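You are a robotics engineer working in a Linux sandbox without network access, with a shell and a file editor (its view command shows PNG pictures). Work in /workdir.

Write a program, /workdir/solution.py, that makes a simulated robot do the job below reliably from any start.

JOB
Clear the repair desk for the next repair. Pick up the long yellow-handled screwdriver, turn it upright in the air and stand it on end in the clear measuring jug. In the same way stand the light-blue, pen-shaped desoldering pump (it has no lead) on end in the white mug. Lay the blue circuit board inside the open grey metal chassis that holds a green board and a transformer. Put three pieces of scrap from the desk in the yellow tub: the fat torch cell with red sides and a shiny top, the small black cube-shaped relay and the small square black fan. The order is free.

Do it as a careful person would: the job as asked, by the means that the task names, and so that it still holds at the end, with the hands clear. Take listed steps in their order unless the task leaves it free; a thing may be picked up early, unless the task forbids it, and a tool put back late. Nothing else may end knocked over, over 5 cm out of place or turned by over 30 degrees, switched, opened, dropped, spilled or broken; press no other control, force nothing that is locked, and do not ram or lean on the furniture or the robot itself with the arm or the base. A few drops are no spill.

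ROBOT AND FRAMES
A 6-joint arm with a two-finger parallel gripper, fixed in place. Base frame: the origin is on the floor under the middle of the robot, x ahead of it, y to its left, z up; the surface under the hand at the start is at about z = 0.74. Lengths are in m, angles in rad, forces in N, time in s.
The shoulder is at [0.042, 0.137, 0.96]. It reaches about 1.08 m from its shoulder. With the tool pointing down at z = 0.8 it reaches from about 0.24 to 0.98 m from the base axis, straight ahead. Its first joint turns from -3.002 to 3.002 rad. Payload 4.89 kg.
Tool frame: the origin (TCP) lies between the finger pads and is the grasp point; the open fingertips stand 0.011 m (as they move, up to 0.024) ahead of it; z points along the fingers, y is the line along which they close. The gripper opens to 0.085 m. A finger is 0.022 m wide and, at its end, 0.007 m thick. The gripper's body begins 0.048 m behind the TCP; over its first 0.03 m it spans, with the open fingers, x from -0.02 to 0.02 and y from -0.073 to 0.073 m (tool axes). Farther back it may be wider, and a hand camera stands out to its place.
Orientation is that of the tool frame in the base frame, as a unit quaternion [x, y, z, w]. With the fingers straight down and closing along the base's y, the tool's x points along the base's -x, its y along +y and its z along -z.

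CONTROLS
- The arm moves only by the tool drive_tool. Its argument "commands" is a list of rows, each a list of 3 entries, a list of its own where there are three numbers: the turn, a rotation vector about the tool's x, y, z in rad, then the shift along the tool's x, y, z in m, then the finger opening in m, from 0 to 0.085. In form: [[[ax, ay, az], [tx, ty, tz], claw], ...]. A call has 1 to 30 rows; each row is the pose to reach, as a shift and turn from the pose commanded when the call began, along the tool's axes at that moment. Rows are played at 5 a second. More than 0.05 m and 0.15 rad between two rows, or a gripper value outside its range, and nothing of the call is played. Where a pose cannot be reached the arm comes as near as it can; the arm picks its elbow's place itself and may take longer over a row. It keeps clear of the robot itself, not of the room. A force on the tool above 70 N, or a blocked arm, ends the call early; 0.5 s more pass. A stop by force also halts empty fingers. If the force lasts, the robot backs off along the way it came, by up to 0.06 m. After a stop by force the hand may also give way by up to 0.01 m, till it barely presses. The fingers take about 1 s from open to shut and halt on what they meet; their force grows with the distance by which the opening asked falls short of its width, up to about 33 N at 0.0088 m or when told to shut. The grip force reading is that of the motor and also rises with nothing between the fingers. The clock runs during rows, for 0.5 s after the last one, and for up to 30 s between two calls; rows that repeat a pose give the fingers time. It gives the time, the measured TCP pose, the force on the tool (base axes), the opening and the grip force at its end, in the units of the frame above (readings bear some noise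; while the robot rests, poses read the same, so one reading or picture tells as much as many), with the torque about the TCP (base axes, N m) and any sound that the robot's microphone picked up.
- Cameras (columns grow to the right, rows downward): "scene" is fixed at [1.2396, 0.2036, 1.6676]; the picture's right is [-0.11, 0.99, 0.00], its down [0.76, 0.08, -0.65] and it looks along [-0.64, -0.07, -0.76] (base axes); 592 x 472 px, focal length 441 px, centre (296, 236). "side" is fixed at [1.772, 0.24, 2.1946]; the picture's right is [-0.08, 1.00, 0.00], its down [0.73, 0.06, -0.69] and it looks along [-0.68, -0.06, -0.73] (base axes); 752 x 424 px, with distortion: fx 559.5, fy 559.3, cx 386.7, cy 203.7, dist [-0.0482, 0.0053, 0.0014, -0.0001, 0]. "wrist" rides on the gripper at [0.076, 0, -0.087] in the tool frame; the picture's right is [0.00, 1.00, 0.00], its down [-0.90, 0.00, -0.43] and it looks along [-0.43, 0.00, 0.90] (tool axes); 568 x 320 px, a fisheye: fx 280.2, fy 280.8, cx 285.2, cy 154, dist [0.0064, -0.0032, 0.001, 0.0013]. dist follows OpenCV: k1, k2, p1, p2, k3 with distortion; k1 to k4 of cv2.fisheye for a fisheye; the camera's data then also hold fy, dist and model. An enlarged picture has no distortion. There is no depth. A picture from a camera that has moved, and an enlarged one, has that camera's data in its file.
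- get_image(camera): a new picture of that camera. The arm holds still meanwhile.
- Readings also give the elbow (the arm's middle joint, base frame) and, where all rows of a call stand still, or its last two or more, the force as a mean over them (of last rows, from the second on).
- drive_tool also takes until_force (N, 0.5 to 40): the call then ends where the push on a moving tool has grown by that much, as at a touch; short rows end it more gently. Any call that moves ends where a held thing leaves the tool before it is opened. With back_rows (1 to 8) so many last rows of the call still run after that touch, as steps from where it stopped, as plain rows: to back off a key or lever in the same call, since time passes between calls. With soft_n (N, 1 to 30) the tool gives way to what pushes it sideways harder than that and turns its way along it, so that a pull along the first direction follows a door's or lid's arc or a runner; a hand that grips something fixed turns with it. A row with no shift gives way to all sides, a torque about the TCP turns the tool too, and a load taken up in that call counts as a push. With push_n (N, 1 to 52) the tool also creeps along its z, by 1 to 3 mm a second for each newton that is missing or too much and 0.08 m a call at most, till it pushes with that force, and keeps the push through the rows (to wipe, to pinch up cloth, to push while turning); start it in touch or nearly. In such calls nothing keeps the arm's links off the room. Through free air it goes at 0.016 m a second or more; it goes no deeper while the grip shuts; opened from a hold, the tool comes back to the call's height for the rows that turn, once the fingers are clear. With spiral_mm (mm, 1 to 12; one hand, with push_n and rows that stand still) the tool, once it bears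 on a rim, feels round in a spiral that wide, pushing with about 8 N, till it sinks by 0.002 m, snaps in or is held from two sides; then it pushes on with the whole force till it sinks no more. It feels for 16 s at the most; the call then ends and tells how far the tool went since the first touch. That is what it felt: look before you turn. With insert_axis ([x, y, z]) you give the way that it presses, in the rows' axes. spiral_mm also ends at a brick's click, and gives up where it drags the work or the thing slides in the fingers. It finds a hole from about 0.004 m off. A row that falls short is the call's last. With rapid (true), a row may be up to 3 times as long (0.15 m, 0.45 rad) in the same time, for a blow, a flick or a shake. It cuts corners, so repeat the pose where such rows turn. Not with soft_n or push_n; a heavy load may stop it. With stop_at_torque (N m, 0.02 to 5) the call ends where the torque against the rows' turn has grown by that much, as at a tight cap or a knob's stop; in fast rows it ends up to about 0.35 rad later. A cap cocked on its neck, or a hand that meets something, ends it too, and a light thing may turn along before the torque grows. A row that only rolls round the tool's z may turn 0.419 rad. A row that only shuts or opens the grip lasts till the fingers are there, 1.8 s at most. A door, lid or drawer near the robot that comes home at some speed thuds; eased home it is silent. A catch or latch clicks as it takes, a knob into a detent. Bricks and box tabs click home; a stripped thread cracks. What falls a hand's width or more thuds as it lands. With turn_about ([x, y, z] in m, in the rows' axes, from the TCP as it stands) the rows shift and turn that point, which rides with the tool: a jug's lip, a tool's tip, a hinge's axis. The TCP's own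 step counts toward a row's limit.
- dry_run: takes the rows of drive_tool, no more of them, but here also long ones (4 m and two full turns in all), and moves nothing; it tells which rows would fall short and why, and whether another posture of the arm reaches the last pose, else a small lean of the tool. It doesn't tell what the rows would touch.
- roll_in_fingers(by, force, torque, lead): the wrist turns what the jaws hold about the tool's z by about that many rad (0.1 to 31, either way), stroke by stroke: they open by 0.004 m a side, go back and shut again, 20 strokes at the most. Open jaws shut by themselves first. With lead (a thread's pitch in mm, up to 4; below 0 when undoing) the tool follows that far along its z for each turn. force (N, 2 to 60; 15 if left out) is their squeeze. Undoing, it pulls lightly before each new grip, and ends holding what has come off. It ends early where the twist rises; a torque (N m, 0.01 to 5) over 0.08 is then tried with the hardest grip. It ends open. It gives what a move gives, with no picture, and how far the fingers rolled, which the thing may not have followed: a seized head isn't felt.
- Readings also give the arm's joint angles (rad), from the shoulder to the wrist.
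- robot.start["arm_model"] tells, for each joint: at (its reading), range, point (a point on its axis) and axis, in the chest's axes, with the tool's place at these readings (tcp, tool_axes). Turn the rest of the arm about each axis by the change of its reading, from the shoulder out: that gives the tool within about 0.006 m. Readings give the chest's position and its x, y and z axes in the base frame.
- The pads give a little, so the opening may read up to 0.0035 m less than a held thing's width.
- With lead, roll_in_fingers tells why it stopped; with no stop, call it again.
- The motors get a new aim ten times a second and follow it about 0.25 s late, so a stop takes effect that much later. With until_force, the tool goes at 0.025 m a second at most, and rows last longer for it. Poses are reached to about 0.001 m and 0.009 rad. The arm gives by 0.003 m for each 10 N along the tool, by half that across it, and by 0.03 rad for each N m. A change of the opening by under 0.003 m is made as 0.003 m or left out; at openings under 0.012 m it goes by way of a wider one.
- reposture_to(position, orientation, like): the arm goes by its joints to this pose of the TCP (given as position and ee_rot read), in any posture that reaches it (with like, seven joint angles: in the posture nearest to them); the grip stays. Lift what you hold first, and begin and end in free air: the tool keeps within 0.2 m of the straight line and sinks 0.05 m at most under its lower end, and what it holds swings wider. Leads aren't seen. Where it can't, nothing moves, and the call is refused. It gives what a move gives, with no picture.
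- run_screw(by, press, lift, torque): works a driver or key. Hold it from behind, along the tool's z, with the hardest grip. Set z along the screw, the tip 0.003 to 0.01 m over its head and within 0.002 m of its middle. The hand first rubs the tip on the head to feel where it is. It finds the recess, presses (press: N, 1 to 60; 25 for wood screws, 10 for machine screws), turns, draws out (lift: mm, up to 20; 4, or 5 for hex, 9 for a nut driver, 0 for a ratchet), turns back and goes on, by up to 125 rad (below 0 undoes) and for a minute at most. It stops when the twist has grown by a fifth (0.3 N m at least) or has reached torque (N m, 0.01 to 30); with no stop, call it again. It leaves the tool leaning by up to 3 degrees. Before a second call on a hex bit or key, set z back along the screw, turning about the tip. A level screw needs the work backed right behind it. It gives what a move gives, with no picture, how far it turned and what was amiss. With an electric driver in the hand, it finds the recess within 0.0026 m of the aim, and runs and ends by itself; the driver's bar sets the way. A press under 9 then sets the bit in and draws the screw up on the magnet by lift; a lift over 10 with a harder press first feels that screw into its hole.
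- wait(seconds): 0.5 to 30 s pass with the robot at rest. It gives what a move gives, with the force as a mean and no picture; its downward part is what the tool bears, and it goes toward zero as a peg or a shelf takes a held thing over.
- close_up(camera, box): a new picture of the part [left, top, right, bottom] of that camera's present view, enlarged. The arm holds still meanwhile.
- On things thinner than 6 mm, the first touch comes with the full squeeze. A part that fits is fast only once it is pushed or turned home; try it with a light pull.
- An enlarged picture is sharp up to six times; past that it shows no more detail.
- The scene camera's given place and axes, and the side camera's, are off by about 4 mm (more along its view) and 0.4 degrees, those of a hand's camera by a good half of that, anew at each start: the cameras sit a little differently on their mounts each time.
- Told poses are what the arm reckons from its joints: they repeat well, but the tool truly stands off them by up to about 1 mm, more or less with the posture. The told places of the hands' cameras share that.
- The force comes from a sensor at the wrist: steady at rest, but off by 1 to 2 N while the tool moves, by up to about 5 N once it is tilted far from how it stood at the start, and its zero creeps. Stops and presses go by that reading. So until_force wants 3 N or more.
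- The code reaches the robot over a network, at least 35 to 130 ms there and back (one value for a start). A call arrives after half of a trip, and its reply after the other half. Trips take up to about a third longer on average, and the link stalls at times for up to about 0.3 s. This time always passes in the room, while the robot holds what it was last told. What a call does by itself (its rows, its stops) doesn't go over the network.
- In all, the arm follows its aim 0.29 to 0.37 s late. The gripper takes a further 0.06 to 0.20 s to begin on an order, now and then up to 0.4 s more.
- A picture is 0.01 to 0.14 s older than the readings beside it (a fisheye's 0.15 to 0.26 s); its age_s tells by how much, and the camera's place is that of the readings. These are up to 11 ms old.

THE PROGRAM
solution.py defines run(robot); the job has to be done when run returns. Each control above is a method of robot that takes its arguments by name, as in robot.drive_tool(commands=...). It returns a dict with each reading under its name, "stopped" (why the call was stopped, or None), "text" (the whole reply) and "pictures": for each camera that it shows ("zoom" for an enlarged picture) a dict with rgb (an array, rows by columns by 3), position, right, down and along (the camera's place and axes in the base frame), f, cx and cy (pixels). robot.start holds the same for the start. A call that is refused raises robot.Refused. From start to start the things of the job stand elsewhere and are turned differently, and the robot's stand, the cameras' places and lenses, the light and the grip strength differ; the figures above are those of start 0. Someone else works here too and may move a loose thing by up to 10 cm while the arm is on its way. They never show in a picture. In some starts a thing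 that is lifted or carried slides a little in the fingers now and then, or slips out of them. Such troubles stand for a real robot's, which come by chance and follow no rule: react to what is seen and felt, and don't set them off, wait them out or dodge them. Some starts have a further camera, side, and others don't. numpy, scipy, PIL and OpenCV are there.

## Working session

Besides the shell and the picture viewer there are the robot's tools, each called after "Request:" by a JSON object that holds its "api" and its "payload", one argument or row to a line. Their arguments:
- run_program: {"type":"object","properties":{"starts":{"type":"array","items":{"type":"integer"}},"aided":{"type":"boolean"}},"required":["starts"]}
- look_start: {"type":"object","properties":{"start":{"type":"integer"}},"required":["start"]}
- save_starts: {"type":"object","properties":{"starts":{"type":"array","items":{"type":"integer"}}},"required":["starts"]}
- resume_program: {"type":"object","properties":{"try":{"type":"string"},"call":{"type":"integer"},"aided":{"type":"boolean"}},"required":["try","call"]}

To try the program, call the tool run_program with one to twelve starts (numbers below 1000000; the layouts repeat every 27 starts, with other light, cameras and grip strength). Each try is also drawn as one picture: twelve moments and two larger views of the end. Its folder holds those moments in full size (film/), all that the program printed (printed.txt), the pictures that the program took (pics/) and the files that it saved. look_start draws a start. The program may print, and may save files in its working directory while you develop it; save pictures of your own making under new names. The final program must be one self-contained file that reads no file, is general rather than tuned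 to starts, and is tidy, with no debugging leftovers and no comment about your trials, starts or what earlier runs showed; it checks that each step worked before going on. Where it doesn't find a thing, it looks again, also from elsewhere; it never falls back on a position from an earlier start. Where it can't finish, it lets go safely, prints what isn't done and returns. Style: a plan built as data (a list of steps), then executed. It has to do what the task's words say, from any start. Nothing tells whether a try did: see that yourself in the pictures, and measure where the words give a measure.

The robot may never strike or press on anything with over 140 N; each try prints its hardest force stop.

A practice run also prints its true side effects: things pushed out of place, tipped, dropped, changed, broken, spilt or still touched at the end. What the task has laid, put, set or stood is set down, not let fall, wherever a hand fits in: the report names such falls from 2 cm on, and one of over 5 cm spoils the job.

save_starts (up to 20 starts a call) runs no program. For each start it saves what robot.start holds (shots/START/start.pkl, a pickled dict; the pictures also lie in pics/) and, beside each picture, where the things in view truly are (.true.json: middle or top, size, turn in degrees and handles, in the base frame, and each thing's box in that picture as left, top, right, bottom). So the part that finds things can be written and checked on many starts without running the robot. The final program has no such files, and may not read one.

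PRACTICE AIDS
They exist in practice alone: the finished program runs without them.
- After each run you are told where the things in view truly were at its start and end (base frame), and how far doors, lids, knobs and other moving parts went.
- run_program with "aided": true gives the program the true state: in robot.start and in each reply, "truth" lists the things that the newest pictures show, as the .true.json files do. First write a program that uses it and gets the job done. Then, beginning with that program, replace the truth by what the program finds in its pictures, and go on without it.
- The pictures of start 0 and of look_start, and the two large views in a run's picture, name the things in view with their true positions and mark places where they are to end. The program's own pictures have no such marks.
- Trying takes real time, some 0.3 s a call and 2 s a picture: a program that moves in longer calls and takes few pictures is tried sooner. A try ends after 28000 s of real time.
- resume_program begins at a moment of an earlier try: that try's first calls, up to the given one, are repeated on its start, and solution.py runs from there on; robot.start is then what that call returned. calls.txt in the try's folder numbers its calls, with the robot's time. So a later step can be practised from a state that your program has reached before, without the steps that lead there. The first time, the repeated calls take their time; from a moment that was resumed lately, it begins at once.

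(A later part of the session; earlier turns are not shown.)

```bash
cd /workdir && cat src/i_poses.py
```

```text
# ---------------------------------------------------------------- choosing poses

BACK_OFF = 0.07
WAY_BACK = at(0, 0, -BACK_OFF * np.array([0, 1, 0.5, 0.25, 0.75]))
LEAN = 0.05


def with_load(hand, shape, held, margin=0.001):
    """The spheres of the hand and of the thing that it holds."""
    points = placed(held, shape.skin)
    return np.concatenate([hand, np.c_[points, np.full(len(points), margin)]])


def awkwardness(joints):
    """A cost for postures close to a joint's end or to a stretched arm; infinite for those out of reach."""
    spare = np.minimum(joints - JOINT_LOW, JOINT_HIGH - joints)
    cost = ramp(spare, 0.3, 0).max(-1) ** 2 + ramp(np.abs(np.sin(joints[..., 4])), 0.55, 0.3) ** 2
    return np.nan_to_num(cost, nan=np.inf)


def tightness(gaps, wanted):
    return np.maximum(1 - gaps / wanted, 0) ** 2


def survey_postures(desk, count=12):
    """Postures high over the desk from which the hand's camera sees all of it several times."""
    points = desk.points[::4, ::4][desk.beyond[::4, ::4] < 0]
    outward = unit((points - SHOULDER) * (1, 1, 0))
    points = np.concatenate([points, (points + 0.15 * outward + 0.12 * UP)[length(points - SHOULDER) > 0.75]])
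    ring, heading = combinations(np.arange(4), np.radians(np.arange(-130, 131, 10) + RANDOM.uniform(-5, 5)))
    reach, tilt = np.array([0.43, 0.56, 0.66, 0.64])[ring], np.array([-0.42, -0.2, 0.0, 0.3])[ring]
    tools = pose(SHOULDER) @ turn('z', heading) @ at(reach, 0, HIGH - SHOULDER[2]) @ turn('y', np.pi - tilt)
    joints = joints_for(tools)
    free = Room().clearance(joints, hand_spheres(OPEN)) > 0.02
    local = placed(inverse(tools @ CAMERA), points)
    across, down = local[..., 0] / local[..., 2], local[..., 1] / local[..., 2]
    seen = (local[..., 2] > 0) & (np.abs(across) < 0.55) & (down > -0.55) & (down < 0.15)
    wanted, chosen = 1 / (1 + (length(points - points.mean(0)) / 0.5) ** 4), []
    while len(chosen) < count and free.any():
        chosen.append(np.argmax((seen @ wanted + 1) * free))
        wanted[seen[chosen[-1]]] *= 0.45
        free &= length(tools[:, :3, 3] - tools[chosen[-1], :3, 3]) > 0.11
    return joints[sorted(chosen, key=lambda k: heading[k])]


def look_postures(room, name, joints, hand, earlier):
    """Postures, the best first, that give the hand's camera a clear view of a thing, unlike the earlier views."""
    shape, count = room.shapes[name], 2500
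    middle, distance = placed(room.where[name], shape.middle), RANDOM.uniform(0.22, 0.42, count) + shape.radius
    slant, (heading, roll) = RANDOM.uniform(0.1, 0.9, count), RANDOM.uniform(-np.pi, np.pi, (2, count))
    cameras = (pose(middle) @ turn('z', heading) @ turn('y', np.pi - slant) @ at(0, 0, -distance) @ turn('z', roll)
               @ turn('x', RANDOM.uniform(-0.25, -0.12, count)) @ turn('y', RANDOM.normal(0, 0.12, count)))
    postures = joints_for(cameras @ inverse(CAMERA))
    own, aim = placed(inverse(CAMERA), hand[:, :3]), unit(placed(inverse(cameras), middle))
    beside = np.arccos(np.clip(aim @ unit(own).T, -1, 1)) - hand[:, 3] / length(own)
    cost = (0.7 * joint_span(postures, joints) + awkwardness(postures) + np.abs(slant - 0.35) + distance
            + 2 * tightness(beside[:, own[:, 2] > 0.05].min(1), 0.8 * shape.radius / distance) + np.abs(aim[:, 0]))
    for view in earlier:
        cost += 2 * ramp(length(unit(view.eye - middle) - unit(cameras[:, :3, 3] - middle)), 0.6, 0.1)
    best = np.argsort(cost)[:400]
    rays = middle + (cameras[best, None, :3, 3] - middle) * np.linspace(0.15, 1, 25)[:, None]
    hidden = tightness(room.distance(rays, without=(name, 'clutter', *room.contents(name))).min(1), 0.05)
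    gaps = room.clearance(postures[best], hand)
    order = np.argsort(cost[best] + 3 * hidden + 3 * tightness(gaps, 0.045))
    return postures[best[order[gaps[order] > 0.02]]]


@dataclass
class Grasp:
    """The tool's pose in the frame of the thing, and the opening with which it comes."""
    tool: np.ndarray
    width: float
    opening: float
    cost: float


def grasps(room, name, grips):
    """The ways in which the hand can take a thing by these grips, the best first."""
    frame, found = room.where[name], []
    for grip in grips:
        pitches = np.arange(-0.2, 1.11, 0.1) if grip.pitch else np.arange(-1, 1.01, 0.125)
        yaw, pitch, roll, flip = combinations(grip.yaws, pitches, (-0.14, -0.07, 0, 0.07, 0.14), (0, np.pi))
        tools = pose(grip.spot) @ turn('z', yaw) @ turn('x', roll) @ turn('y', np.pi - pitch) @ turn('z', flip)
        x, y, z = np.abs(tools[:, 2, :3].T)
        for play in (0.012, 0.006):
            opening = min(OPEN, grip.width + 2 * play)
            uneven = y * (opening + grip.width + 0.01) / 2
            lowest = np.maximum(0.003, grip.lowest - uneven)
            bite = (grip.spot[2] - lowest - 0.011 * x - (opening / 2 + 0.005) * y) / z
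            cost = (grip.cost + 0.8 * (pitch - grip.pitch) ** 2 + 6 * np.abs(roll) + 40 * (0.012 - play)
                    + 2 * ramp(uneven, 0.007, 0.011))
            poses, usable = tools @ at(0, 0, bite - fingertip(grip.width)), lowest + uneven < grip.lowest + 0.005
            for back in WAY_BACK:
                joints = joints_for(frame @ poses[usable] @ back)
                gaps = room.clearance(joints, hand_spheres(opening), (name, 'clutter'), True)
                loose = room.clearance(joints, hand_spheres(opening), room.where, True)
                cost[usable] += 0.3 * (awkwardness(joints) + 2 * tightness(gaps, 0.022) + 1.5 * tightness(loose, 0.014))
                usable[usable] = gaps > 0.003
            found += [Grasp(poses[k], grip.width, opening, cost[k]) for k in np.flatnonzero(usable)]
    return sorted(found, key=lambda grasp: grasp.cost)


def trouble(room, name):
    """The cost of the best way to reach a thing, or to reach into a container."""
    if room.shapes[name].floor:
        above = room.where[name][:3, 3] + np.outer(np.arange(0.24, 0.45, 0.03), UP)
        cramped = tightness(0.08 + room.distance(above, 0.08, (name, 'clutter')).min(), 0.14)
        return max(4 * cramped, 8 * cramped ** 2)
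    for grips, detour in ((room.shapes[name].grips, 0), (room.shapes[name].slides, 9)):
        if found := grasps(room, name, grips):
            return found[0].cost + detour
    return np.inf


def places_round(frame, ways, distances, spins=(0.0,)):
    way, far, spin = combinations(round_angles(ways), distances, spins)
    way = way + RANDOM.uniform(-2.4, 2.4, len(way)) / ways
    return at(far * np.cos(way), far * np.sin(way)) @ frame @ turn('z', spin)


def way_cost(room, name, target):
    """The cost of a thing's straight way over the desk to the target; infinite if something tall stands in it."""
    shape, frame, moving = room.shapes[name], room.where[name], (name, *room.contents(name))
    swept = placed(between(frame, target, 6), shape.skin)
    if room.distance(swept, 0.006, (*moving, *FLAT, 'clutter')).min() < 0 or room.desk.overhang(swept[-1]).max() > 0:
        return np.inf
    new_ground = swept[np.any(np.abs(placed(inverse(frame), swept) - shape.middle) > shape.half + 0.002, -1)]
    return (3 * apart(frame, target) + 0.5 * length(turn_vector(inverse(frame) @ target))
            + 0.015 * (room.distance(new_ground, 0.008, moving) < 0).sum()
            + 8 * (room.distance(new_ground, 0.006, room.where) < 0).any())


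def best_slide(room, name, targets, drawback, limit):
    """A grasp, the tool's motion and the target for the slide of least effort and drawback(target), below the limit."""
    frame, holds, best = room.where[name], [], None
    for hold in grasps(room, name, room.shapes[name].slides):
        if len(holds) < 12 or len(holds) < 40 and not any(alike(hold.tool, other.tool) for other in holds):
            holds.append(hold)
    if not holds:
        return None
    tools, pressing = np.array([hold.tool for hold in holds]), np.array([[hold.width == 0] for hold in holds])

    def tools_at(place, share):
        """Fingers that only press on the thing come more upright on the way."""
        return place @ tools @ twisted(0.45 * share * pressing * np.cross(tools[:, 2, :3], UP))

    ignored, fingers = (name, *room.contents(name), 'clutter'), hand_spheres(0.045)
    for way, target in sorted(((way_cost(room, name, target), target) for target in targets), key=itemgetter(0)):
        if way >= limit:
            break
        places, ends = between(frame, target, 6), tools_at(target, 1)
        gaps = np.min([room.clearance(joints_for(poses), fingers, ignored, True)
                       for poses in (*map(tools_at, places, np.arange(1, 6) / 6), *ends @ WAY_BACK[:, None])], 0)
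        effort = way + 0.6 * ([hold.cost for hold in holds] + 3 * tightness(gaps, 0.022))
        effort[gaps < 0.004] = np.inf
        k = effort.argmin()
        if effort[k] < limit and (cost := effort[k] + drawback(target)) < limit:
            best, limit = (holds[k], inverse(frame @ tools[k]) @ ends[k], target), cost
    return best


# ---------------------------------------------------------------- the kinds of step

@dataclass
class Placing:
    """The thing's poses in the frame of its container: over it, down in it, and leant on the rim if it is a rod."""
    over: np.ndarray
    down: np.ndarray
    leant: np.ndarray
    further: float
    cost: float


@dataclass(frozen=True)
class Lay:
    """Lay a thing in an open box; the weights favour its lying level, firm on what is under it, and to one side."""
    thing: str
    into: str
    level: float = 1.0
    firm: float = 0.0
    aside: float = 0.0
    play = 0.004

    def __str__(self):
        return f'put the {self.thing} in the {self.into}'

    def placing(self, room, held, width, posture):
        """The lowest place in the box to which the hand can lower the thing and where it can open."""
        shape, box, frame = room.shapes[self.thing], room.shapes[self.into], room.where[self.into]
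        fingers = hand_spheres(min(OPEN, width + 2 * self.play))
        hand = with_load(fingers, shape, held, -0.003)

        def judge(spots, _=None, raised=np.linspace(0, 0.1, 7)):
            corners = placed(spots, shape.corners)
            low = corners[..., 2].min(1) - box.floor
            fall = placed(spots, shape.middle)[:, 2] - box.floor - shape.middle[2]
            unsupported = np.clip(room.distance((frame @ spots)[:, :3, 3], without=(self.thing,)), 0, fall)
            cost = (30 * fall + 40 * np.maximum(fall - 0.016, 0) + 150 * np.maximum(fall - 0.038, 0)
                    + 300 * np.maximum(-low, 0) + 2 * self.level * (1 - spots[:, 2, 2]) + self.firm * unsupported
                    + self.aside * (np.minimum(corners[..., 0].max(1), -corners[..., 0].min(1)) / shape.half[0] - 1)
                    + 500 * np.maximum((np.abs(corners[..., :2]) - box.half[:2] + 0.005).max((1, 2)), 0))
            gaps = np.full(len(spots), FAR)
            for height in raised:
                some = gaps > -0.006
                joints = joints_for(frame @ at(0, 0, height) @ spots[some] @ inverse(held))
                gaps[some] = np.minimum(gaps[some], room.clearance(joints, hand, (self.thing,), True) - 0.02 * height)
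                strain = awkwardness(joints) + tightness(room.arm_gap(joints), 0.035)
                cost[some] += np.fmin(strain + 0.5 * joint_span(joints, posture), 9) / len(raised)
            return -cost - 3 * tightness(gaps, 0.007) - 0.3 * tightness(gaps, 0.02)

        count = 4000
        level = turn('z', RANDOM.uniform(-np.pi, np.pi, count))
        lean = np.cross((level @ inverse(held))[:, :3, 2], -UP) * RANDOM.uniform(0, 1, (count, 1))
        turned = twisted(lean + RANDOM.normal(0, 0.08, (count, 3))) @ level
        corners = placed(turned, shape.corners)
        x, y = (RANDOM.uniform(0, 1, (count, 2)) * (2 * box.half[:2] - 0.012 - np.ptp(corners[..., :2], axis=1))
                - box.half[:2] + 0.006 - corners[..., :2].min(1)).T
        spots = at(x, y, box.floor - corners[..., 2].min(1) + RANDOM.uniform(0, 0.2, count) ** 2) @ turned
        spots = spots[~np.isnan(joints_for(frame @ spots @ inverse(held))[:, 0])]
        spots = spots[room.distance(placed(frame @ spots, shape.skin), without=(self.thing,)).min(1) > 0.002][:600]
        if not len(spots):
            return None
        spot, mark = max((climb(judge, spot, [0.005] * 3 + [0.12] * 3, 0.08, 0.002, 24)
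                          for spot in spots[np.argsort(-judge(spots, raised=(0, 0.055)))[:4]]), key=itemgetter(1))
        lower = joints_for(frame @ at(0, 0, -0.002 * np.arange(1, 8)) @ spot @ inverse(held))
        further = 0.002 * np.cumprod(room.clearance(lower, fingers, (self.thing,), True) > 0.002).sum()
        return Placing(at(0, 0, 0.1) @ spot, spot, None, further, -mark) if -mark < 8 else None

    def resting_poses(self, room):
        """Poses, in the frame of the box, in which the thing may have come to lie; most near its last known one."""
        shape, box, frame, count = room.shapes[self.thing], room.shapes[self.into], room.where[self.into], 5000
        last = inverse(frame) @ room.where[self.thing]
        x, y, yaw = (RANDOM.normal(0, (0.03, 0.03, 1.5), (count, 3)) * RANDOM.uniform(0, 1, (count, 1)) ** 2).T
        tipped = twisted(RANDOM.normal(0, (1, 1, 0), (count, 3)) * RANDOM.choice((0, 0.3, 1.2), (count, 1)))
        poses = (at(last[0, 3] + x, last[1, 3] + y) @ tipped @ turn('z', np.arctan2(last[1, 0], last[0, 0]) + yaw)
                 @ pose(-shape.middle))
        corners = placed(poses, shape.corners)
        poses[:, 2, 3] += box.floor - corners[..., 2].min(1)
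        poses = poses[np.all(np.abs(corners[..., :2]) < box.half[:2], (1, 2))]
        sunk = np.ones(len(poses), bool)
        while sunk.any():
            points = placed(frame @ poses[sunk], shape.skin)
            sunk[sunk] = room.distance(points, without=(self.thing, 'clutter')).min(1) < -0.004
            poses[sunk, 2, 3] += 0.01
        return poses

    def fulfilled(self, room, poses):
        """Whether the thing, at these poses in the frame of the box, lies down inside it."""
        middle, box = placed(poses, room.shapes[self.thing].middle), room.shapes[self.into]
        return np.all(np.abs(middle[..., :2]) < box.half[:2] - 0.008, -1) & (middle[..., 2] < 1.6 * box.half[2])


@dataclass(frozen=True)
class Stand:
    """Stand a rod, tip down, in a vessel."""
    thing: str
    into: str
    play = 0.009

    def __str__(self):
        return f'stand the {self.thing} in the {self.into}'

    def leaning(self, room, spin, lean, gap=0.0):
        """Frames at the rod's tip, with z along the rod, in which it stands on the floor, with this gap to the rim."""
        vessel, rod = room.shapes[self.into], room.shapes[self.thing].parts[0]
        wall = vessel.parts[0]
        at_rim = np.sign(lean) * (wall.top[0] - wall.wall - rod.foot[0] / np.cos(lean) - gap)
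        at_floor = at_rim - (wall.span[1] - vessel.floor) * np.tan(lean)
        return turn('z', spin) @ at(at_floor, 0, vessel.floor) @ turn('y', lean)

    def tip_down(self, room, roll=0.0):
        rod = room.shapes[self.thing]
        return turn('y', np.pi / 2) @ turn('x', roll) @ at(-rod.half[0], 0, -rod.middle[2])

    def placing(self, room, held, width, posture):
        """The best turn of the hand for lowering the rod in the middle of the vessel and leaning it on the rim."""
        vessel, fingers, closing = room.shapes[self.into], hand_spheres(width + 2 * self.play), inverse(held)[:3, 1]
        spin, lean = combinations(round_angles(48), (-LEAN, LEAN))
        tip_down = self.tip_down(room, -np.arctan2(closing[2], closing[1]))
        down = at(0, 0, vessel.floor) @ turn('z', spin) @ tip_down
        leant = self.leaning(room, spin, lean, 0.0025) @ tip_down
        over, cost, gaps = at(0, 0, 2 * vessel.half[2] + 0.03) @ down, 0.0, FAR
        way_down = at(0, 0, np.linspace(0, 2 * vessel.half[2] + 0.03, 10))[:, None] @ down @ inverse(held)
        for tools in (*way_down, *leant @ inverse(held) @ WAY_BACK[:, None]):
            joints = joints_for(room.where[self.into] @ tools)
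            gaps = np.minimum(gaps, room.clearance(joints, fingers, (self.thing,)))
            far = room.clearance(joints, fingers, (self.thing, self.into))
            cost += np.fmin(awkwardness(joints) / 9 + joint_span(joints, posture) / 75, 9) + 0.1 * tightness(far, 0.045)
        cost += 2 * tightness(gaps, 0.01)
        k = np.argmin(cost)
        return Placing(over[k], down[k], leant[k], 0.012, cost[k]) if gaps[k] > -0.002 else None

    def resting_poses(self, room):
        """Poses, in the frame of the vessel, in which the rod may have come to lean."""
        return self.leaning(room, *combinations(round_angles(60), np.arange(0.05, 0.6, 0.05))) @ self.tip_down(room)

    def fulfilled(self, room, poses):
        """Whether the rod, at these poses in the frame of the vessel, stands inside it."""
        tips = poses @ inverse(self.tip_down(room))
        return (length(tips[..., :3, 3]) < 1.3 * room.shapes[self.into].parts[0].top[0]) & (tips[..., 2, 2] > 0.75)


@dataclass(frozen=True)
class PushBack:
    """Return a container to its place, if it had to be slid aside."""
    thing: str

    def __str__(self):
        return f'push the {self.thing} back to its place'
```

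```bash
cd /workdir && cat src/k_work.py src/i_zhand.py
```

```text
# ---------------------------------------------------------------- doing the job

NEAR_HOME = 0.036


class Worker:
    """Carries out the steps of the plan, checking each move by sight and touch."""

    def __init__(self, robot):
        self.room = Room()
        self.hand = Hand(robot, self.room)
        self.scout = Scout(self.hand, self.room)
        self.tried, self.taken_at = [], None

    def choose_grasp(self, step):
        """The best grasp with which the thing can also be set down in its place; None if there is none."""
        room, tried, best = self.room, [], (None, np.inf)
        frame = room.where[step.thing]

        def cost(grasp):
            tool = frame @ grasp.tool
            again = sum(alike(tool, other) for other in self.tried)
            return grasp.cost + 0.6 * again + 0.15 * joint_span(self.hand.joints, joints_for(tool))

        choices = [(cost(grasp), grasp) for grasp in grasps(room, step.thing, room.shapes[step.thing].grips)]
        for effort, grasp in sorted(choices, key=itemgetter(0)):
            held = inverse(grasp.tool)
            kind = np.r_[held[:3, 2], 5 * held[:3, 3], 40 * grasp.width]
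            if effort + 0.2 * len(tried) > best[1]:
                break
            if all(length(kind - other) > 0.22 for other in tried):
                tried.append(kind)
                placing = step.placing(room, held, grasp.width, joints_for(frame @ grasp.tool))
                note('  grasp', held[:3, 2], grasp.opening, effort, placing and placing.cost)  # DEV
                if placing:
                    best = min(best, (grasp, effort + max(placing.cost - 1.8, 0)), key=itemgetter(1))
        return best[0]

    @contextmanager
    def holding(self, name, grasp):
        """Bring the fingers round a thing, watching that it stays where it is, and shut them; back off afterwards."""
        hand, target = self.hand, self.room.where[name] @ grasp.tool
        self.tried.append(target)
        hand.grip(grasp.opening)
        hand.go(joints_for(target @ at(0, 0, -BACK_OFF)))
        try:
            for back in (0.03, 0.0, None):
                if not self.scout.track(name, [self.scout.wrist_view()]):
                    raise Setback(f'the {name} has been moved')
                if back is not None and hand.feel_towards(self.room.where[name] @ grasp.tool @ at(0, 0, -back)) > 0.007:
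                    raise Setback(f'the fingers met something on the way to the {name}')
            if grasp.width:
                hand.grip(0)
                note('shut', name, hand.width, hand.reading['contact_force'])  # DEV
                if abs(hand.width - grasp.width) > 0.005 + 0.14 * grasp.width:
                    self.room.upset.add(name)
                    raise Setback(f'the fingers did not close on the {name}')
            yield
        finally:
            if not hand.load:
                hand.grip(grasp.opening)
            hand.glide(hand.aim @ at(0, 0, (target - hand.aim)[2, 3] / target[2, 2] - BACK_OFF), 0.01)

    def slide(self, name, targets, drawback, limit):
        """Slide a thing over the desk to the best of the targets; False if none is worth it."""
        hand, way = self.hand, best_slide(self.room, name, targets, drawback, limit)
        if way is None:
            return False
        grasp, motion, place = way
        note('SLIDE', name, limit, grasp.cost, (place - self.room.where[name])[:2, 3])  # DEV
        with self.holding(name, grasp):
            hand.glide(at(0, 0, 0.001 if grasp.width else -0.001) @ hand.aim)
            hand.glide(hand.aim @ motion, 0.005, until_force=12.0)
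            note('slid', hand.reading['contact_force'])  # DEV
            self.room.move(name, place)
        self.scout.inspect(name)
        return True

    def make_room(self, step, grasp):
        """Slide the container, the thing or what stands beside it, if the hand lacks room; True if that was done."""
        room = self.room
        taking, placing, effort = trouble(room, step.thing), trouble(room, step.into), grasp.cost if grasp else np.inf

        def drawback(moved, frame):
            return sum(trouble(room.supposing(moved, frame), name) for name in (step.thing, step.into))

        options = [(step.into, effort - 0.7)] * bool(placing > 2)
        options += [(step.thing, effort - 0.7)] * bool(effort > 2 and taking > 0.3)
        options += [(name, taking - 3.7) for name, frame in room.where.items()
                    if taking > 5 and room.shapes[name].floor and apart(frame, room.where[step.thing]) < 0.3]
        for moved, limit in options:
            ways = (36, (0.06, 0.09, 0.12, 0.15)) if room.shapes[moved].floor else (12, (0.045, 0.09), (0, -0.4, 0.4))
            if self.slide(moved, places_round(room.where[moved], *ways), partial(drawback, moved), limit + placing):
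                return True
        return False

    def push_back(self, name):
        """Slide a thing back to where it first stood, if it is no longer there."""
        where, home = self.room.where, self.room.at_first.get(name)
        if home is not None and apart(where[name], home) > NEAR_HOME:
            self.scout.inspect(name)
            targets = [home, *places_round(home, 12, (0.01, 0.02, 0.03))]
            self.slide(name, targets, lambda frame: 50 * apart(frame, home), np.inf)
            if apart(where[name], home) > NEAR_HOME:
                raise Setback(f'the {name} does not slide back')

    def pick_up(self, step):
        name = step.thing
        self.scout.inspect(step.into)
        for slides_left in (2, 1, 0):
            self.scout.inspect(name)
            grasp = self.choose_grasp(step)
            if not (slides_left and self.make_room(step, grasp)):
                break
        if grasp is None:
            raise Setback(f'the hand has no room to take the {name}')
        with self.holding(name, grasp):
            self.taken_at = self.hand.aim
            self.hand.take(name)

    def bring_over(self, step):
        """Carry the thing over its place, seeing how it sits in the hand and whether the container is still there."""
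        hand, room, scout, placing = self.hand, self.room, self.scout, None
        for _ in range(7):
            views = [scout.wrist_view()]
            if isinstance(step, Stand):
                solids = hand.carried() + [(room.shapes[step.into], room.where[step.into])] * bool(placing)
                views += scout.scene_views(np.concatenate([placed(frame, shape.corners) for shape, frame in solids]))
            planned, slid = hand.held, scout.fit_load(views)
            if placing and not scout.track(step.into, views):
                scout.inspect(step.into)
            elif placing and slid < 0.005:
                hand.held = pose(hand.held[:3, 3], planned[:3, :3])
                return placing
            placing = step.placing(room, hand.held, hand.width, hand.joints)
            if placing is None:
                break
            note('placing', placing.cost, placing.down[:3, 3], placing.down[2, :3], placing.further, self.tool_for(step, placing.down)[2, :3])  # DEV
            hand.go(joints_for(self.tool_for(step, placing.over)))
        raise Setback(f'the hand cannot bring the {step.thing} into the {step.into}')

    def tool_for(self, step, spot, higher=0.0):
        """The tool's pose that puts the held thing at this spot of its container."""
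        return at(0, 0, higher) @ self.room.where[step.into] @ spot @ inverse(self.hand.held)

    def lower(self, step, placing):
        """Lower the thing till it touches; returns its height over the planned place, or None if that went wrong."""
        hand = self.hand
        hand.glide(self.tool_for(step, placing.over))
        over = hand.aim
        short = hand.feel_towards(self.tool_for(step, placing.down, -placing.further)) - placing.further
        note('down', short, hand.reading['contact_force'])  # DEV
        if short < 0.012 and self.scout.track(step.into, [self.scout.wrist_view()], 0.018):
            return short
        hand.glide(over)
        return None

    def set_down(self, step):
        hand = self.hand
        for _ in range(3):
            placing = self.bring_over(step)
            short = self.lower(step, placing)
            if short is not None:
                break
            self.scout.inspect(step.into)
        else:
            raise Setback(f'the {step.thing} does not go into the {step.into}')
        if placing.leant is None:
            hand.let_go(step.play)
            hand.glide(at(0, 0, 0.09) @ hand.aim, 0.01)
        else:
            hand.glide(self.tool_for(step, placing.leant, short + 0.001), 0.004)
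            hand.let_go(step.play)
            hand.glide(hand.aim @ at(0, 0, -BACK_OFF), 0.01)

    def is_done(self, step):
        """Look, from up to three sides, whether the thing is in its container as the step asks."""
        room, scout = self.room, self.scout
        shape, box, frame = room.shapes[step.thing], room.shapes[step.into], room.where.get(step.into)
        if frame is None or step.thing not in room.where:
            return False
        if np.any(np.abs((inverse(frame) @ room.where[step.thing])[:2, 3]) > box.half[:2] + 0.01):
            return False
        views, poses = [scout.wrist_view()], step.resting_poses(room)
        poses = frame @ poses[step.fulfilled(room, poses)]
        while len(poses):
            if box.parts[0].wall:
                views[-1].without([(box, frame)], [(box.rim, frame)])
            judge = partial(score, shape, views[-1:], least_sight=0.5)
            marks = judge(poses, 0.002) - apart(poses, room.where[step.thing])
            found, mark = max((climb(judge, start, [0.002] * 3 + [0.04] * 3, shape.radius, 0.0012)
                               for start in poses[np.argsort(-marks)[:4]]), key=itemgetter(1))
            note('done?', step.thing, mark, (inverse(frame) @ found)[:3, 3], found[2, :3])  # DEV
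            if mark > SEEN + 0.04 and step.fulfilled(room, inverse(frame) @ found):
                room.where[step.thing], room.inside[step.thing] = found, step.into
                return True
            more = scout.look_at(step.thing, views) if len(views) < 3 else []
            if not more:
                break
            views += more
        return False

    def put_back(self):
        """Set the held thing down where it was taken or, failing that, right below the hand."""
        hand = self.hand
        with suppress(Setback):
            hand.go(joints_for(self.taken_at @ at(0, 0, -BACK_OFF)))
            hand.feel_towards(self.taken_at)
        for shape, frame in hand.carried():
            with suppress(Setback):
                hand.feel_towards(at(0, 0, DESK - placed(frame, shape.corners)[:, 2].min()) @ hand.aim)
                hand.let_go(0.006)
                hand.glide(hand.aim @ at(0, 0, -BACK_OFF))

    def attempt(self, step):
        """Try a step once; returns what went wrong, or None."""
        try:
            if self.room.clutter is None:
                self.scout.survey()
                if len(self.room.where) < len(SHAPES):
                    self.scout.survey()
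            if isinstance(step, PushBack):
                self.push_back(step.thing)
            elif step.thing not in self.room.inside and not self.is_done(step):
                self.pick_up(step)
                self.set_down(step)
                if not self.is_done(step):
                    raise Setback(f'the {step.thing} is not seen in the {step.into}')
                note('DONE', step.thing, self.hand.reading['t'])  # DEV
        except Setback as setback:
            note('SETBACK', self.hand.reading['t'], setback)  # DEV
            if self.hand.load:
                self.put_back()
            return setback
        return None

    def withdraw(self):
        with suppress(Setback):
            self.hand.go(joints_for(self.hand.rest))


PLAN = [
    Lay('board', 'chassis', level=6.0, firm=36.0),
    Lay('fan', 'tub', aside=1.5),
    Lay('cell', 'tub', level=10.0),
    Lay('relay', 'tub'),
    PushBack('tub'),
    PushBack('jug'),
    PushBack('mug'),
    Stand('screwdriver', 'jug'),
    Stand('pump', 'mug'),
]


def run(robot):
    variant(robot)  # DEV
    worker, setbacks = Worker(robot), {}
    for tries in (4, 2, 2):
        for step in PLAN:
            for _ in range(tries):
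                setbacks[step] = worker.attempt(step)
                if setbacks[step] is None or isinstance(setbacks[step], Missing):
                    break
    worker.withdraw()
    worker.room.desk and worker.scout.scene_views(worker.room.desk.points[worker.room.desk.beyond < 0])  # DEV
    for step, setback in setbacks.items():
        if setback:
            print(f'Not done: {step} ({setback}).')

# ---------------------------------------------------------------- driving the robot

class Hand:
    """The robot's controls, in terms of poses in the base frame; load names what it holds, and held tells how."""

    def __init__(self, robot, room):
        self.robot, self.room, self.reading = robot, room, robot.start
        self.aim, self.order, self.load, self.held = self.measured, OPEN, None, None
        x, y, _ = self.aim[:3, 3] - SHOULDER
        clear_of_mast = pose(SHOULDER) @ turn('z', np.clip(np.arctan2(y, x), -1.3, 1.6))
        self.rest = pose(placed(clear_of_mast, (0.45, 0, HIGH - SHOULDER[2])), self.aim[:3, :3])

    @property
    def measured(self):
        return pose(self.reading['position'], Rotation.from_quat(self.reading['ee_rot']).as_matrix())

    @property
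    def joints(self):
        return np.delete(self.reading['joint angles'], 2)

    @property
    def width(self):
        return float(np.clip(self.reading['grip_width'], 0, OPEN))

    def spheres(self):
        fingers = hand_spheres(self.width)
        return with_load(fingers, self.room.shapes[self.load], self.held) if self.load else fingers

    def carried(self):
        return [(self.room.shapes[self.load], self.measured @ self.held)] if self.load else []

    def call(self, control, **arguments):
        try:
            return getattr(self.robot, control)(**arguments)
        except self.robot.Refused as refusal:
            raise Setback(f'the robot refused: {refusal}') from refusal

    def view(self, camera, box):
        reply = self.call('close_up', camera=camera, box=[int(value) for value in box])
        shot_taken(camera, self, reply)  # DEV
        return View(reply['pictures']['zoom'], body_spheres(self.joints, hand_spheres(self.width)))

    def drive(self, poses, **options):
        """Play the poses as rows; returns why the robot stopped early, or None."""
        for batch in np.array_split(np.asarray(poses), -(-len(poses) // 30)):
            change = inverse(self.aim) @ batch
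            rows = [[vector.tolist(), shift.tolist(), self.order]
                    for vector, shift in zip(turn_vector(change), change[:, :3, 3])]
            self.reading = self.call('drive_tool', commands=rows, **options)
            self.aim, why = batch[-1], self.reading['stopped']
            if why or length(self.aim[:3, 3] - self.measured[:3, 3]) > 0.012:
                self.aim, why = self.measured, why or 'the arm fell short'
                note('stop', self.reading['t'], why[:70], self.reading['contact_force'], self.aim[:3, 3], self.width)  # DEV
                if 'left the tool' in why:
                    self.reading = self.call('wait', seconds=1.0)
            if self.load and self.width < 0.008:
                self.lose_load()
            if why:
                return why
        return None

    def go(self, joints):
        """Go to a posture by a way that keeps clear of the room, slowing down at each bend."""
        route = not np.isnan(joints[0]) and find_route(self.room, self.joints, joints, self.spheres(), bool(self.load))
        if not route:
            raise Blocked('the arm has no clear way')
        poses = [self.aim]
        for start, end in zip(route, route[1:]):
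            postures = np.linspace(start, end, 200)
            line, gaps = tool_pose(postures), self.room.clearance(postures[::4], self.spheres()).repeat(4)[1:]
            change = inverse(line[:-1]) @ line[1:]
            rows = np.cumsum(np.maximum(length(change[:, :3, 3]) / 0.04, length(turn_vector(change)) / 0.12) + 1e-6)
            pace = np.clip(np.minimum(np.sqrt(0.5 * np.minimum(rows, rows[-1] - rows)), gaps / 0.03), 0.2, 1)
            clock = np.cumsum(np.diff(rows, prepend=0) / pace)
            shares = np.interp(np.linspace(0, clock[-1], int(clock[-1]) + 2)[1:], clock, np.linspace(0, 1, 200)[1:])
            poses += list(tool_pose(start + shares[:, None] * (end - start)))
        carry_log(self, poses)  # DEV
        why = self.drive(poses[1:] + poses[-1:])
        if why:
            reached = np.abs(np.array(poses) - self.aim).sum((1, 2)).argmin()
            self.glide(poses[max(0, reached - 2)])
            raise Blocked(why)

    def glide(self, target, step=0.015, **options):
        """Go to the target in a straight line; past a fixture, slowly and ready to stop at a touch."""
        change, way = inverse(self.aim) @ target, joints_for(between(self.aim, target, 8))
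        if self.room.clearance(way, self.spheres(), ('clutter', *LOOSE), True).min() < 0.015:
            options.setdefault('until_force', 12.0)
        steps = 1 + int(max(length(change[:3, 3]), length(turn_vector(change)) / 5) / step)
        return self.drive([*between(self.aim, target, steps), target], **options)

    def feel_towards(self, target):
        """Go slowly to the target, or till something is touched; returns how far short of it the hand ended."""
        return length(target[:3, 3] - self.aim[:3, 3]) if self.glide(target, 0.005, until_force=4.0) else 0.0

    def grip(self, width):
        self.order = float(np.clip(width, 0, OPEN))
        self.drive([self.aim] * 2)

    def take(self, name):
        self.load, self.held = name, inverse(self.measured) @ self.room.where.pop(name)
        self.room.inside.pop(name, None)

    def let_go(self, play):
        self.room.where[self.load], self.load = self.measured @ self.held, None
        self.grip(self.width + 2 * play)

    def lose_load(self):
        name, frame, self.load = self.load, self.measured @ self.held, None
        self.room.where[name] = on_desk(*frame[:2, 3], np.arctan2(frame[1, 0], frame[0, 0]))
        self.room.upset.add(name)
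        raise Setback(f'the {name} slipped out of the fingers')
```

```bash
cd /workdir && cat src/c_solid.py src/d_shapes.py
```

```text
# ---------------------------------------------------------------- solids

COLOURS = [None, 'yellow', 'wood', 'green', 'cyan', 'blue', 'red', 'slate', 'black', 'white', 'print']


@dataclass
class Part:
    """A box, cylinder or cone about its own z: half sizes at its foot and top, with rounded corners."""
    foot: tuple
    span: tuple
    colour: str = None
    top: tuple = None
    rounding: float = 0.0
    wall: float = 0.0
    frame: np.ndarray = field(default_factory=pose)
    lid: str = None
    weight: float = 1.0

    def __post_init__(self):
        self.foot = np.broadcast_to(self.foot, 2).astype(float)
        self.top = self.foot if self.top is None else np.broadcast_to(self.top, 2).astype(float)

    def distance(self, points):
        """Distance from points, given in the frame of the thing that this is part of."""
        local = placed(inverse(self.frame), points)
        height, (low, high) = local[..., 2], self.span
        half = self.foot + np.clip((height - low) / (high - low), 0, 1)[..., None] * (self.top - self.foot)
        if self.rounding == 1:
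            scaled = (np.abs(local[..., :2]) + 1e-6) / half
            across = length(scaled) * (length(scaled) - 1) / length(scaled / half)
        else:
            corner = self.rounding * self.top.min()
            beyond = np.abs(local[..., :2]) - half + corner
            across = corner_distance(beyond[..., 0], beyond[..., 1]) - corner
        along = np.maximum(low - height, height - high)
        if not self.wall:
            return corner_distance(across, along)
        return corner_distance(np.abs(across + self.wall / 2) - self.wall / 2, along)

    def outline(self):
        """The corner points round the foot and round the top."""
        quarter, share = combinations(np.arange(4), (np.arange(5) + 0.5) / 5 if self.rounding else [0.5])
        angle = (quarter + share) * np.pi / 2
        way = np.stack([np.cos(angle), np.sin(angle)], -1)
        rings = []
        for half, height in zip((self.foot, self.top), self.span):
            corner = self.rounding * half
            rings.append(placed(self.frame, np.c_[np.sign(way) * (half - corner) + corner * way, 0 * angle + height]))
        return rings

    def samples(self):
        """Samples of edges (point, run, both faces' normals, crease, colour) and of faces (point, area, colour)."""
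        foot, top = self.outline()
        up, middle = self.frame[:3, 2], top.mean(0)
        colour, lid = COLOURS.index(self.colour), COLOURS.index(self.lid or self.colour)
        next_foot, next_top = np.roll(foot, -1, 0), np.roll(top, -1, 0)
        areas = np.cross(next_top - foot, top - next_foot) / 2
        edges, faces = [], []
        for k, side in enumerate(unit(areas)):
            for a, b, other, crease in ((top[k], next_top[k], up, 1.0 if self.wall else 0.4),
                                        (foot[k], next_foot[k], -up, 0.4),
                                        (foot[k], top[k], unit(areas[k - 1]), 0.0 if self.rounding else 0.2)):
                count = int(np.clip(np.sqrt(length(b - a) / 0.002), 1, 16))
                edges += [(a + (b - a) * (n + 0.5) / count, self.weight * (b - a) / count, side, other, crease, colour)
                          for n in range(count)]
            steps = (0.14, 0.5, 0.86)
            columns = steps if length(next_top[k] - top[k]) > 0.015 else (0.5,)
            wedge, share = np.cross(top[k] - middle, next_top[k] - middle) / 2, self.weight / 3 / len(columns)
            for across, step in zip(*combinations(columns, steps)):
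                low, high = foot[k] + across * (next_foot[k] - foot[k]), top[k] + across * (next_top[k] - top[k])
                faces += [(low + step * (high - low), share * areas[k], colour),
                          (middle + np.sqrt(step) * (high - middle), share * wedge, lid)]
        return edges, [face for face in faces if face[2]]


def corner_distance(a, b):
    return np.hypot(np.maximum(a, 0), np.maximum(b, 0)) + np.minimum(np.maximum(a, b), 0)


@dataclass
class Grip:
    """A way to hold a thing: the point between the pads, the width there and the hand's turns about the thing's z."""
    spot: tuple
    width: float
    yaws: tuple = (0.0,)
    lowest: float = 0.004
    pitch: float = 0.0
    cost: float = 0.0


class Shape:
    """A thing as a set of parts, the first of them its main body, with grips to carry it by and to slide it by.

    sure is the score from which one view of it is enough; a container has the height of its floor.
    """

    def __init__(self, *parts, symmetry=1, clear=False, sure=0.54, floor=0.0, grips=(), slides=()):
        self.parts, self.symmetry, self.clear, self.sure, self.floor = parts, symmetry, clear, sure, floor
        self.grips, self.slides = grips, slides
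        self.corners = np.concatenate([np.concatenate(part.outline()) for part in parts])
        self.middle = (self.corners.min(0) + self.corners.max(0)) / 2
        self.half = np.ptp(self.corners, axis=0) / 2
        self.radius = length(self.half)
        edges, faces, drawn = [], [(np.zeros(3), np.zeros(3), 0)], [part for part in parts if part.weight]
        for part in drawn:
            own_edges, own_faces = part.samples()
            beside = np.array([point + 0.001 * second for point, _, _, second, _, _ in own_edges])
            gaps = np.min([other.distance(beside) for other in drawn], 0)
            edges += [edge for edge, gap in zip(own_edges, gaps) if gap > 0.0007 and part.lid != 'print']
            faces += own_faces
        self.edges, self.faces = ([np.array(column) for column in zip(*rows)] for rows in (edges, faces))

    @cached_property
    def rim(self):
        """The top edge of the main body alone."""
        rim = Shape(self.parts[0])
        rim.edges = [column[rim.edges[3][:, 2] > 0.99] for column in rim.edges]
        return rim

    @cached_property
    def skin(self):
        """Points, about 8 mm apart, along all edges."""
        rings = [part.outline() for part in self.parts]
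        points = np.concatenate([np.linspace(a, b, 30).reshape(-1, 3) for foot, top in rings
                                 for a, b in ((foot, np.roll(foot, 1, 0)), (top, np.roll(top, 1, 0)), (foot, top))])
        return points[np.unique(np.round(points / 0.008), axis=0, return_index=True)[1]]


def lying(height):
    """The frame of a round part that lies along x."""
    return at(0, 0, height) @ turn('y', np.pi / 2)


def fan_housing(frame):
    posts = [frame @ at(x, y) for x in (-0.026, 0.026) for y in (-0.026, 0.026)]
    return [Part(0.029, (0, 0.02), 'black', rounding=1, frame=frame),
            *[Part(0.004, (0, 0.02), 'black', frame=post) for post in posts]]


def pressed(height):
    """The grip that only presses on a thing's top."""
    return (Grip((0, 0, height + 0.003), 0.0, ANY_YAW, lowest=height - 0.003),)


def by_rim(radius, height):
    """Grips on the wall of a round vessel, away from its handle."""
    return [Grip((radius * np.cos(way), radius * np.sin(way), height - 0.008), 0.004, (way + np.pi / 2,), height - 0.02)
            for way in np.radians((-120, -60, 60, 120))]


ACROSS, ANY_YAW = (np.pi / 2,), round_angles(24)[:12]
SHAPES = {
    'lamp': Shape(
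        Part(0.066, (0.245, 0.277), 'yellow', top=0.0625, rounding=1),
        Part(0.0625, (0.277, 0.303), 'yellow', top=0.051, rounding=1),
        Part(0.051, (0.303, 0.329), 'yellow', top=0.035, rounding=1),
        Part(0.035, (0.329, 0.394), 'yellow', top=0.027, rounding=1),
        Part(0.06, (0.245, 0.33), rounding=1, weight=0),
        Part(0.012, (0.394, 0.43), rounding=1, weight=0),
        Part((0.035, 0.03), (0.03, 0.36), top=(0.09, 0.13), frame=lying(0.365), weight=0), symmetry=0),
    'steam cleaner': Shape(
        Part((0.097, 0.067), (0, 0.25), 'slate', top=(0.083, 0.057), rounding=1),
        Part((0.083, 0.057), (0.25, 0.322), 'slate', top=(0.05, 0.035), rounding=1),
        Part((0.028, 0.07), (0.04, 0.2), weight=0),
        Part((0.035, 0.018), (0.06, 0.3), frame=at(0.11, 0), weight=0), symmetry=2),
    'cabinet': Shape(
        Part((0.15, 0.0665), (0, 0.304), 'wood'),
        Part((0.327, 0.0665), (0, 0.304), 'wood', frame=at(0.477, 0), weight=0.25),
        *[Part(half, (0, 0.001), lid=colour, frame=at(x, 0.0665, z) @ turn('x', -np.pi / 2), weight=weight)
          for half, colour, x, z, weight in (((0.09, 0.065), 'yellow', -0.047, 0.218, 2),
                                             ((0.075, 0.017), 'white', -0.05, 0.102, 1))],
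        Part((0.45, 0.085), (0.14, 0.34), frame=at(0.327, 0), weight=0)),
    'tub': Shape(
        Part((0.062, 0.047), (0, 0.08), 'yellow', top=(0.065, 0.05), rounding=0.2, wall=0.003),
        symmetry=2, floor=0.004,
        slides=[Grip((side * x, side * y, 0.072), 0.003, (yaw,), lowest=0.06)
                for x, y, yaw in ((0.0635, 0, np.pi / 2), (0, 0.0485, 0)) for side in (-1, 1)]),
    'chassis': Shape(
        Part((0.065, 0.06), (0.008, 0.01), 'green', frame=at(-0.05, -0.018)),
        Part((0.0015, 0.1), (0, 0.047), 'slate', frame=at(-0.1285, 0)),
        Part((0.0015, 0.1), (0, 0.047), 'slate', frame=at(0.1285, 0)),
        Part((0.127, 0.003), (0, 0.047), 'slate', frame=at(0, 0.096)),
        Part((0.035, 0.0145), (0.004, 0.064), 'slate', frame=at(0.074, 0.032)),
        Part((0.024, 0.031), (0.012, 0.052), frame=at(0.073, 0.031), weight=0),
        Part((0.049, 0.02), (0, 0.008), frame=at(0.074, 0.032), weight=0),
        Part((0.055, 0.04), (0.01, 0.024), frame=at(-0.051, -0.017), weight=0),
        *[Part(0.0045, (0, 0.04), 'slate', frame=at(x, -0.094)) for x in (-0.11, -0.06, 0.018, 0.097)], floor=0.003),
    'mug': Shape(
        Part(0.038, (0, 0.095), top=0.039, rounding=1, wall=0.004),
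        Part(0.035, (0.094, 0.095), rounding=1, wall=0.0001, weight=0.5),
        Part((0.004, 0.007), (0.034, 0.066), frame=at(0.071, 0)),
        Part((0.015, 0.007), (0.072, 0.08), frame=at(0.054, 0), weight=3),
        Part((0.02, 0.008), (0.018, 0.083), frame=at(0.057, 0), weight=0),
        sure=0.45, floor=0.007, slides=by_rim(0.037, 0.095)),
    'jug': Shape(
        Part(0.047, (0, 0.145), top=0.059, rounding=1, wall=0.003),
        Part(0.045, (0.001, 0.004), rounding=1, wall=0.0001),
        Part((0.006, 0.011), (0.026, 0.135), frame=at(0.094, 0)),
        Part((0.02, 0.011), (0.125, 0.138), frame=at(0.077, 0)),
        Part((0.002, 0.004), (0.11, 0.145), top=(0.008, 0.02), frame=at(-0.063, 0), weight=0),
        clear=True, sure=0.45, floor=0.004, slides=by_rim(0.057, 0.145)),
    'board': Shape(
        Part((0.0405, 0.034), (0, 0.002), 'blue'),
        Part((0.007, 0.009), (0.002, 0.015), 'slate', frame=at(0.027, 0.014)),
        Part((0.0025, 0.0085), (0.002, 0.012), lid='white', frame=at(-0.0285, -0.001), weight=2),
        Part((0.0345, 0.029), (0.002, 0.015), weight=0),
        grips=(Grip((0, 0, 0.009), 0.058), Grip((0, 0, 0.009), 0.069, ACROSS, cost=0.3)), slides=pressed(0.015)),
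    'fan': Shape(
        *fan_housing(pose()), Part(0.009, (0.018, 0.0205), lid='white', rounding=1, weight=3), symmetry=4,
        grips=(Grip((0, 0, 0.012), 0.059, (0.0, np.pi / 2), lowest=0.0035),
               Grip((0, 0, 0.014), 0.059, (0.0, np.pi / 2), lowest=0.009, cost=1.2)), slides=pressed(0.02)),
    'relay': Shape(
        Part((0.0145, 0.011), (0, 0.024), 'black', lid='slate'),
        Part((0.009, 0.0055), (0.023, 0.024), lid='print', weight=3),
        Part((0.022, 0.002), (0.002, 0.004), weight=0), symmetry=2, sure=0.57,
        grips=(Grip((0, 0, 0.015), 0.022, lowest=0.007), Grip((0, 0, 0.015), 0.029, ACROSS, lowest=0.008, cost=0.1)),
        slides=(Grip((0, 0, 0.015), 0.03, ANY_YAW, lowest=0.007),)),
    'cell': Shape(
        Part(0.0165, (0, 0.0585), 'red', lid='white', rounding=1),
        Part(0.0045, (0.0585, 0.0615), rounding=1), symmetry=0,
        grips=(Grip((0, 0, 0.047), 0.033, round_angles(16)[:8], lowest=0.033),)),
    'screwdriver': Shape(
        Part(0.0113, (-0.101, -0.01), 'yellow', rounding=1, frame=lying(0.0105)),
        Part(0.003, (-0.01, 0.101), rounding=1, frame=lying(0.0105)),
        grips=[Grip((x - 0.079, 0, 0.0105), 0.023, lowest=0.003, pitch=0.8, cost=20 * x) for x in (0, 0.02)],
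        slides=(Grip((-0.025, 0, 0.0105), 0.023, lowest=0.003), Grip((0.03, 0, 0.0105), 0.006, lowest=0.002)),
        sure=0.62),
    'pump': Shape(
        Part(0.0095, (-0.06, 0.06), 'cyan', rounding=1, frame=lying(0.0095)),
        Part(0.005, (-0.09, -0.06), 'black', rounding=1, frame=lying(0.0095)),
        Part(0.003, (0.06, 0.09), 'white', rounding=1, frame=lying(0.0095)),
        grips=[Grip((x - 0.04, 0, 0.0095), 0.019, lowest=0.003, pitch=0.8, cost=20 * x) for x in (0, 0.02)],
        slides=[Grip((x, 0, 0.0095), 0.019, lowest=0.003) for x in (0.0, 0.045)], sure=0.6),
}
FIXTURES = ('lamp', 'steam cleaner', 'cabinet')
VESSELS = ('jug', 'mug')
FLAT = ('board', 'fan', 'relay')
LOOSE = ('tub', 'chassis', 'mug', 'screwdriver', 'pump', 'jug', 'board', 'cell', 'fan', 'relay')
TOPPLED = {
    'cell': [Shape(Part(0.0165, (-0.03, 0.03), 'red', lid='white', rounding=1, frame=lying(0.0165)), symmetry=2,
                   grips=(Grip((0, 0, 0.0165), 0.033, lowest=0.009),))],
    'relay': [Shape(Part((0.0145, 0.0115), (0, 0.023), 'black', lid='slate'), symmetry=2,
                    grips=SHAPES['relay'].grips[:1])],
    'fan': [Shape(*fan_housing(pose()), symmetry=4, grips=SHAPES['fan'].grips, slides=pressed(0.02)),
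            Shape(*fan_housing(lying(0.03) @ at(0, 0, -0.01)), symmetry=2,
                  grips=(Grip((0, 0, 0.05), 0.02, ACROSS, lowest=0.033),
                         Grip((0, 0, 0.04), 0.059, lowest=0.022, cost=0.5)))],
    'board': [Shape(Part((0.0405, 0.034), (0.013, 0.015), 'blue'), Part((0.0345, 0.029), (0, 0.013), weight=0),
                    symmetry=2, grips=(Grip((0, 0, 0.013), 0.068),))],
}
PADS = Shape(*[Part((0.011, 0.0185), span, rounding=0.23, frame=at(0, 0, fingertip(OPEN) - 0.0185) @ turn('x', side))
               for side in (-np.pi / 2, np.pi / 2) for span in ((0.0425, 0.0441), (0.0441, 0.0492))])
```

```bash
cd /workdir; cat show.py; python show.py 380 4 036_1045:41:fan 036_1045:43:fan 036_1045:44 036_1045:45 036_1045:51 036_1045:56 036_1045:114 036_1045:115; grep -h -B1 'has been moved' runs/0[23]*/log.txt | grep ' track ' | awk '{print $4, $(NF-2), $(NF-1), $NF}' | sort -k4 -n | tr '\n' ';'
```

```text
# show.py size cols run:k:name[:pad[:next]] ...
from tvlib import *
size,cols=int(sys.argv[1]),int(sys.argv[2]); ims=[]
for a in sys.argv[3:]:
    a=a.split(':'); r=a[0].split('_'); v,m=one(r[0]+'_start'+r[1],int(a[1])); k=int(a[1])
    if len(a)>2: im=overlay(v,SHAPES[a[2]],[np.array(m[j]['where'][a[2]]) for j in (k,min(k+1,len(m)-1))],float(a[3]) if len(a)>3 else 1.6,size)
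    else: im=cv2.resize(v.rgb[...,::-1].clip(0,255),(size,size),interpolation=cv2.INTER_AREA)
    im=(255*(im/255)**.8).astype(np.uint8); cv2.putText(im,':'.join(a[:2]),(3,14),0,.45,(0,255,255),1); ims.append(im)
ims+=[0*ims[0]]*(-len(ims)%cols)
cv2.imwrite('v/a.png',np.vstack([np.hstack(ims[i:i+cols]) for i in range(0,len(ims),cols)]))
board [0] [0] 1;board [0] [0] 1;board [0] [0] 1;board [0] [0] 1;board [0] [0] 1;board [0] [0] 1;board [0] [0] 1;board [0] [0] 1;cell [0] [0] 1;cell [0] [0] 1;cell [0] [0] 1;fan [0] [0] 1;fan [0] [0] 1;fan [0] [0] 1;fan [0] [0] 1;fan [0] [0] 1;fan [0] [0] 1;fan [0] [0] 1;pump [0] [0] 1;pump [0] [0] 1;pump [0] [0] 1;relay [0] [0] 1;relay [0] [0] 1;screwdriver [0] [0] 1;screwdriver [0] [0] 1;screwdriver [0] [0] 1;tub [0] [0] 1;
```

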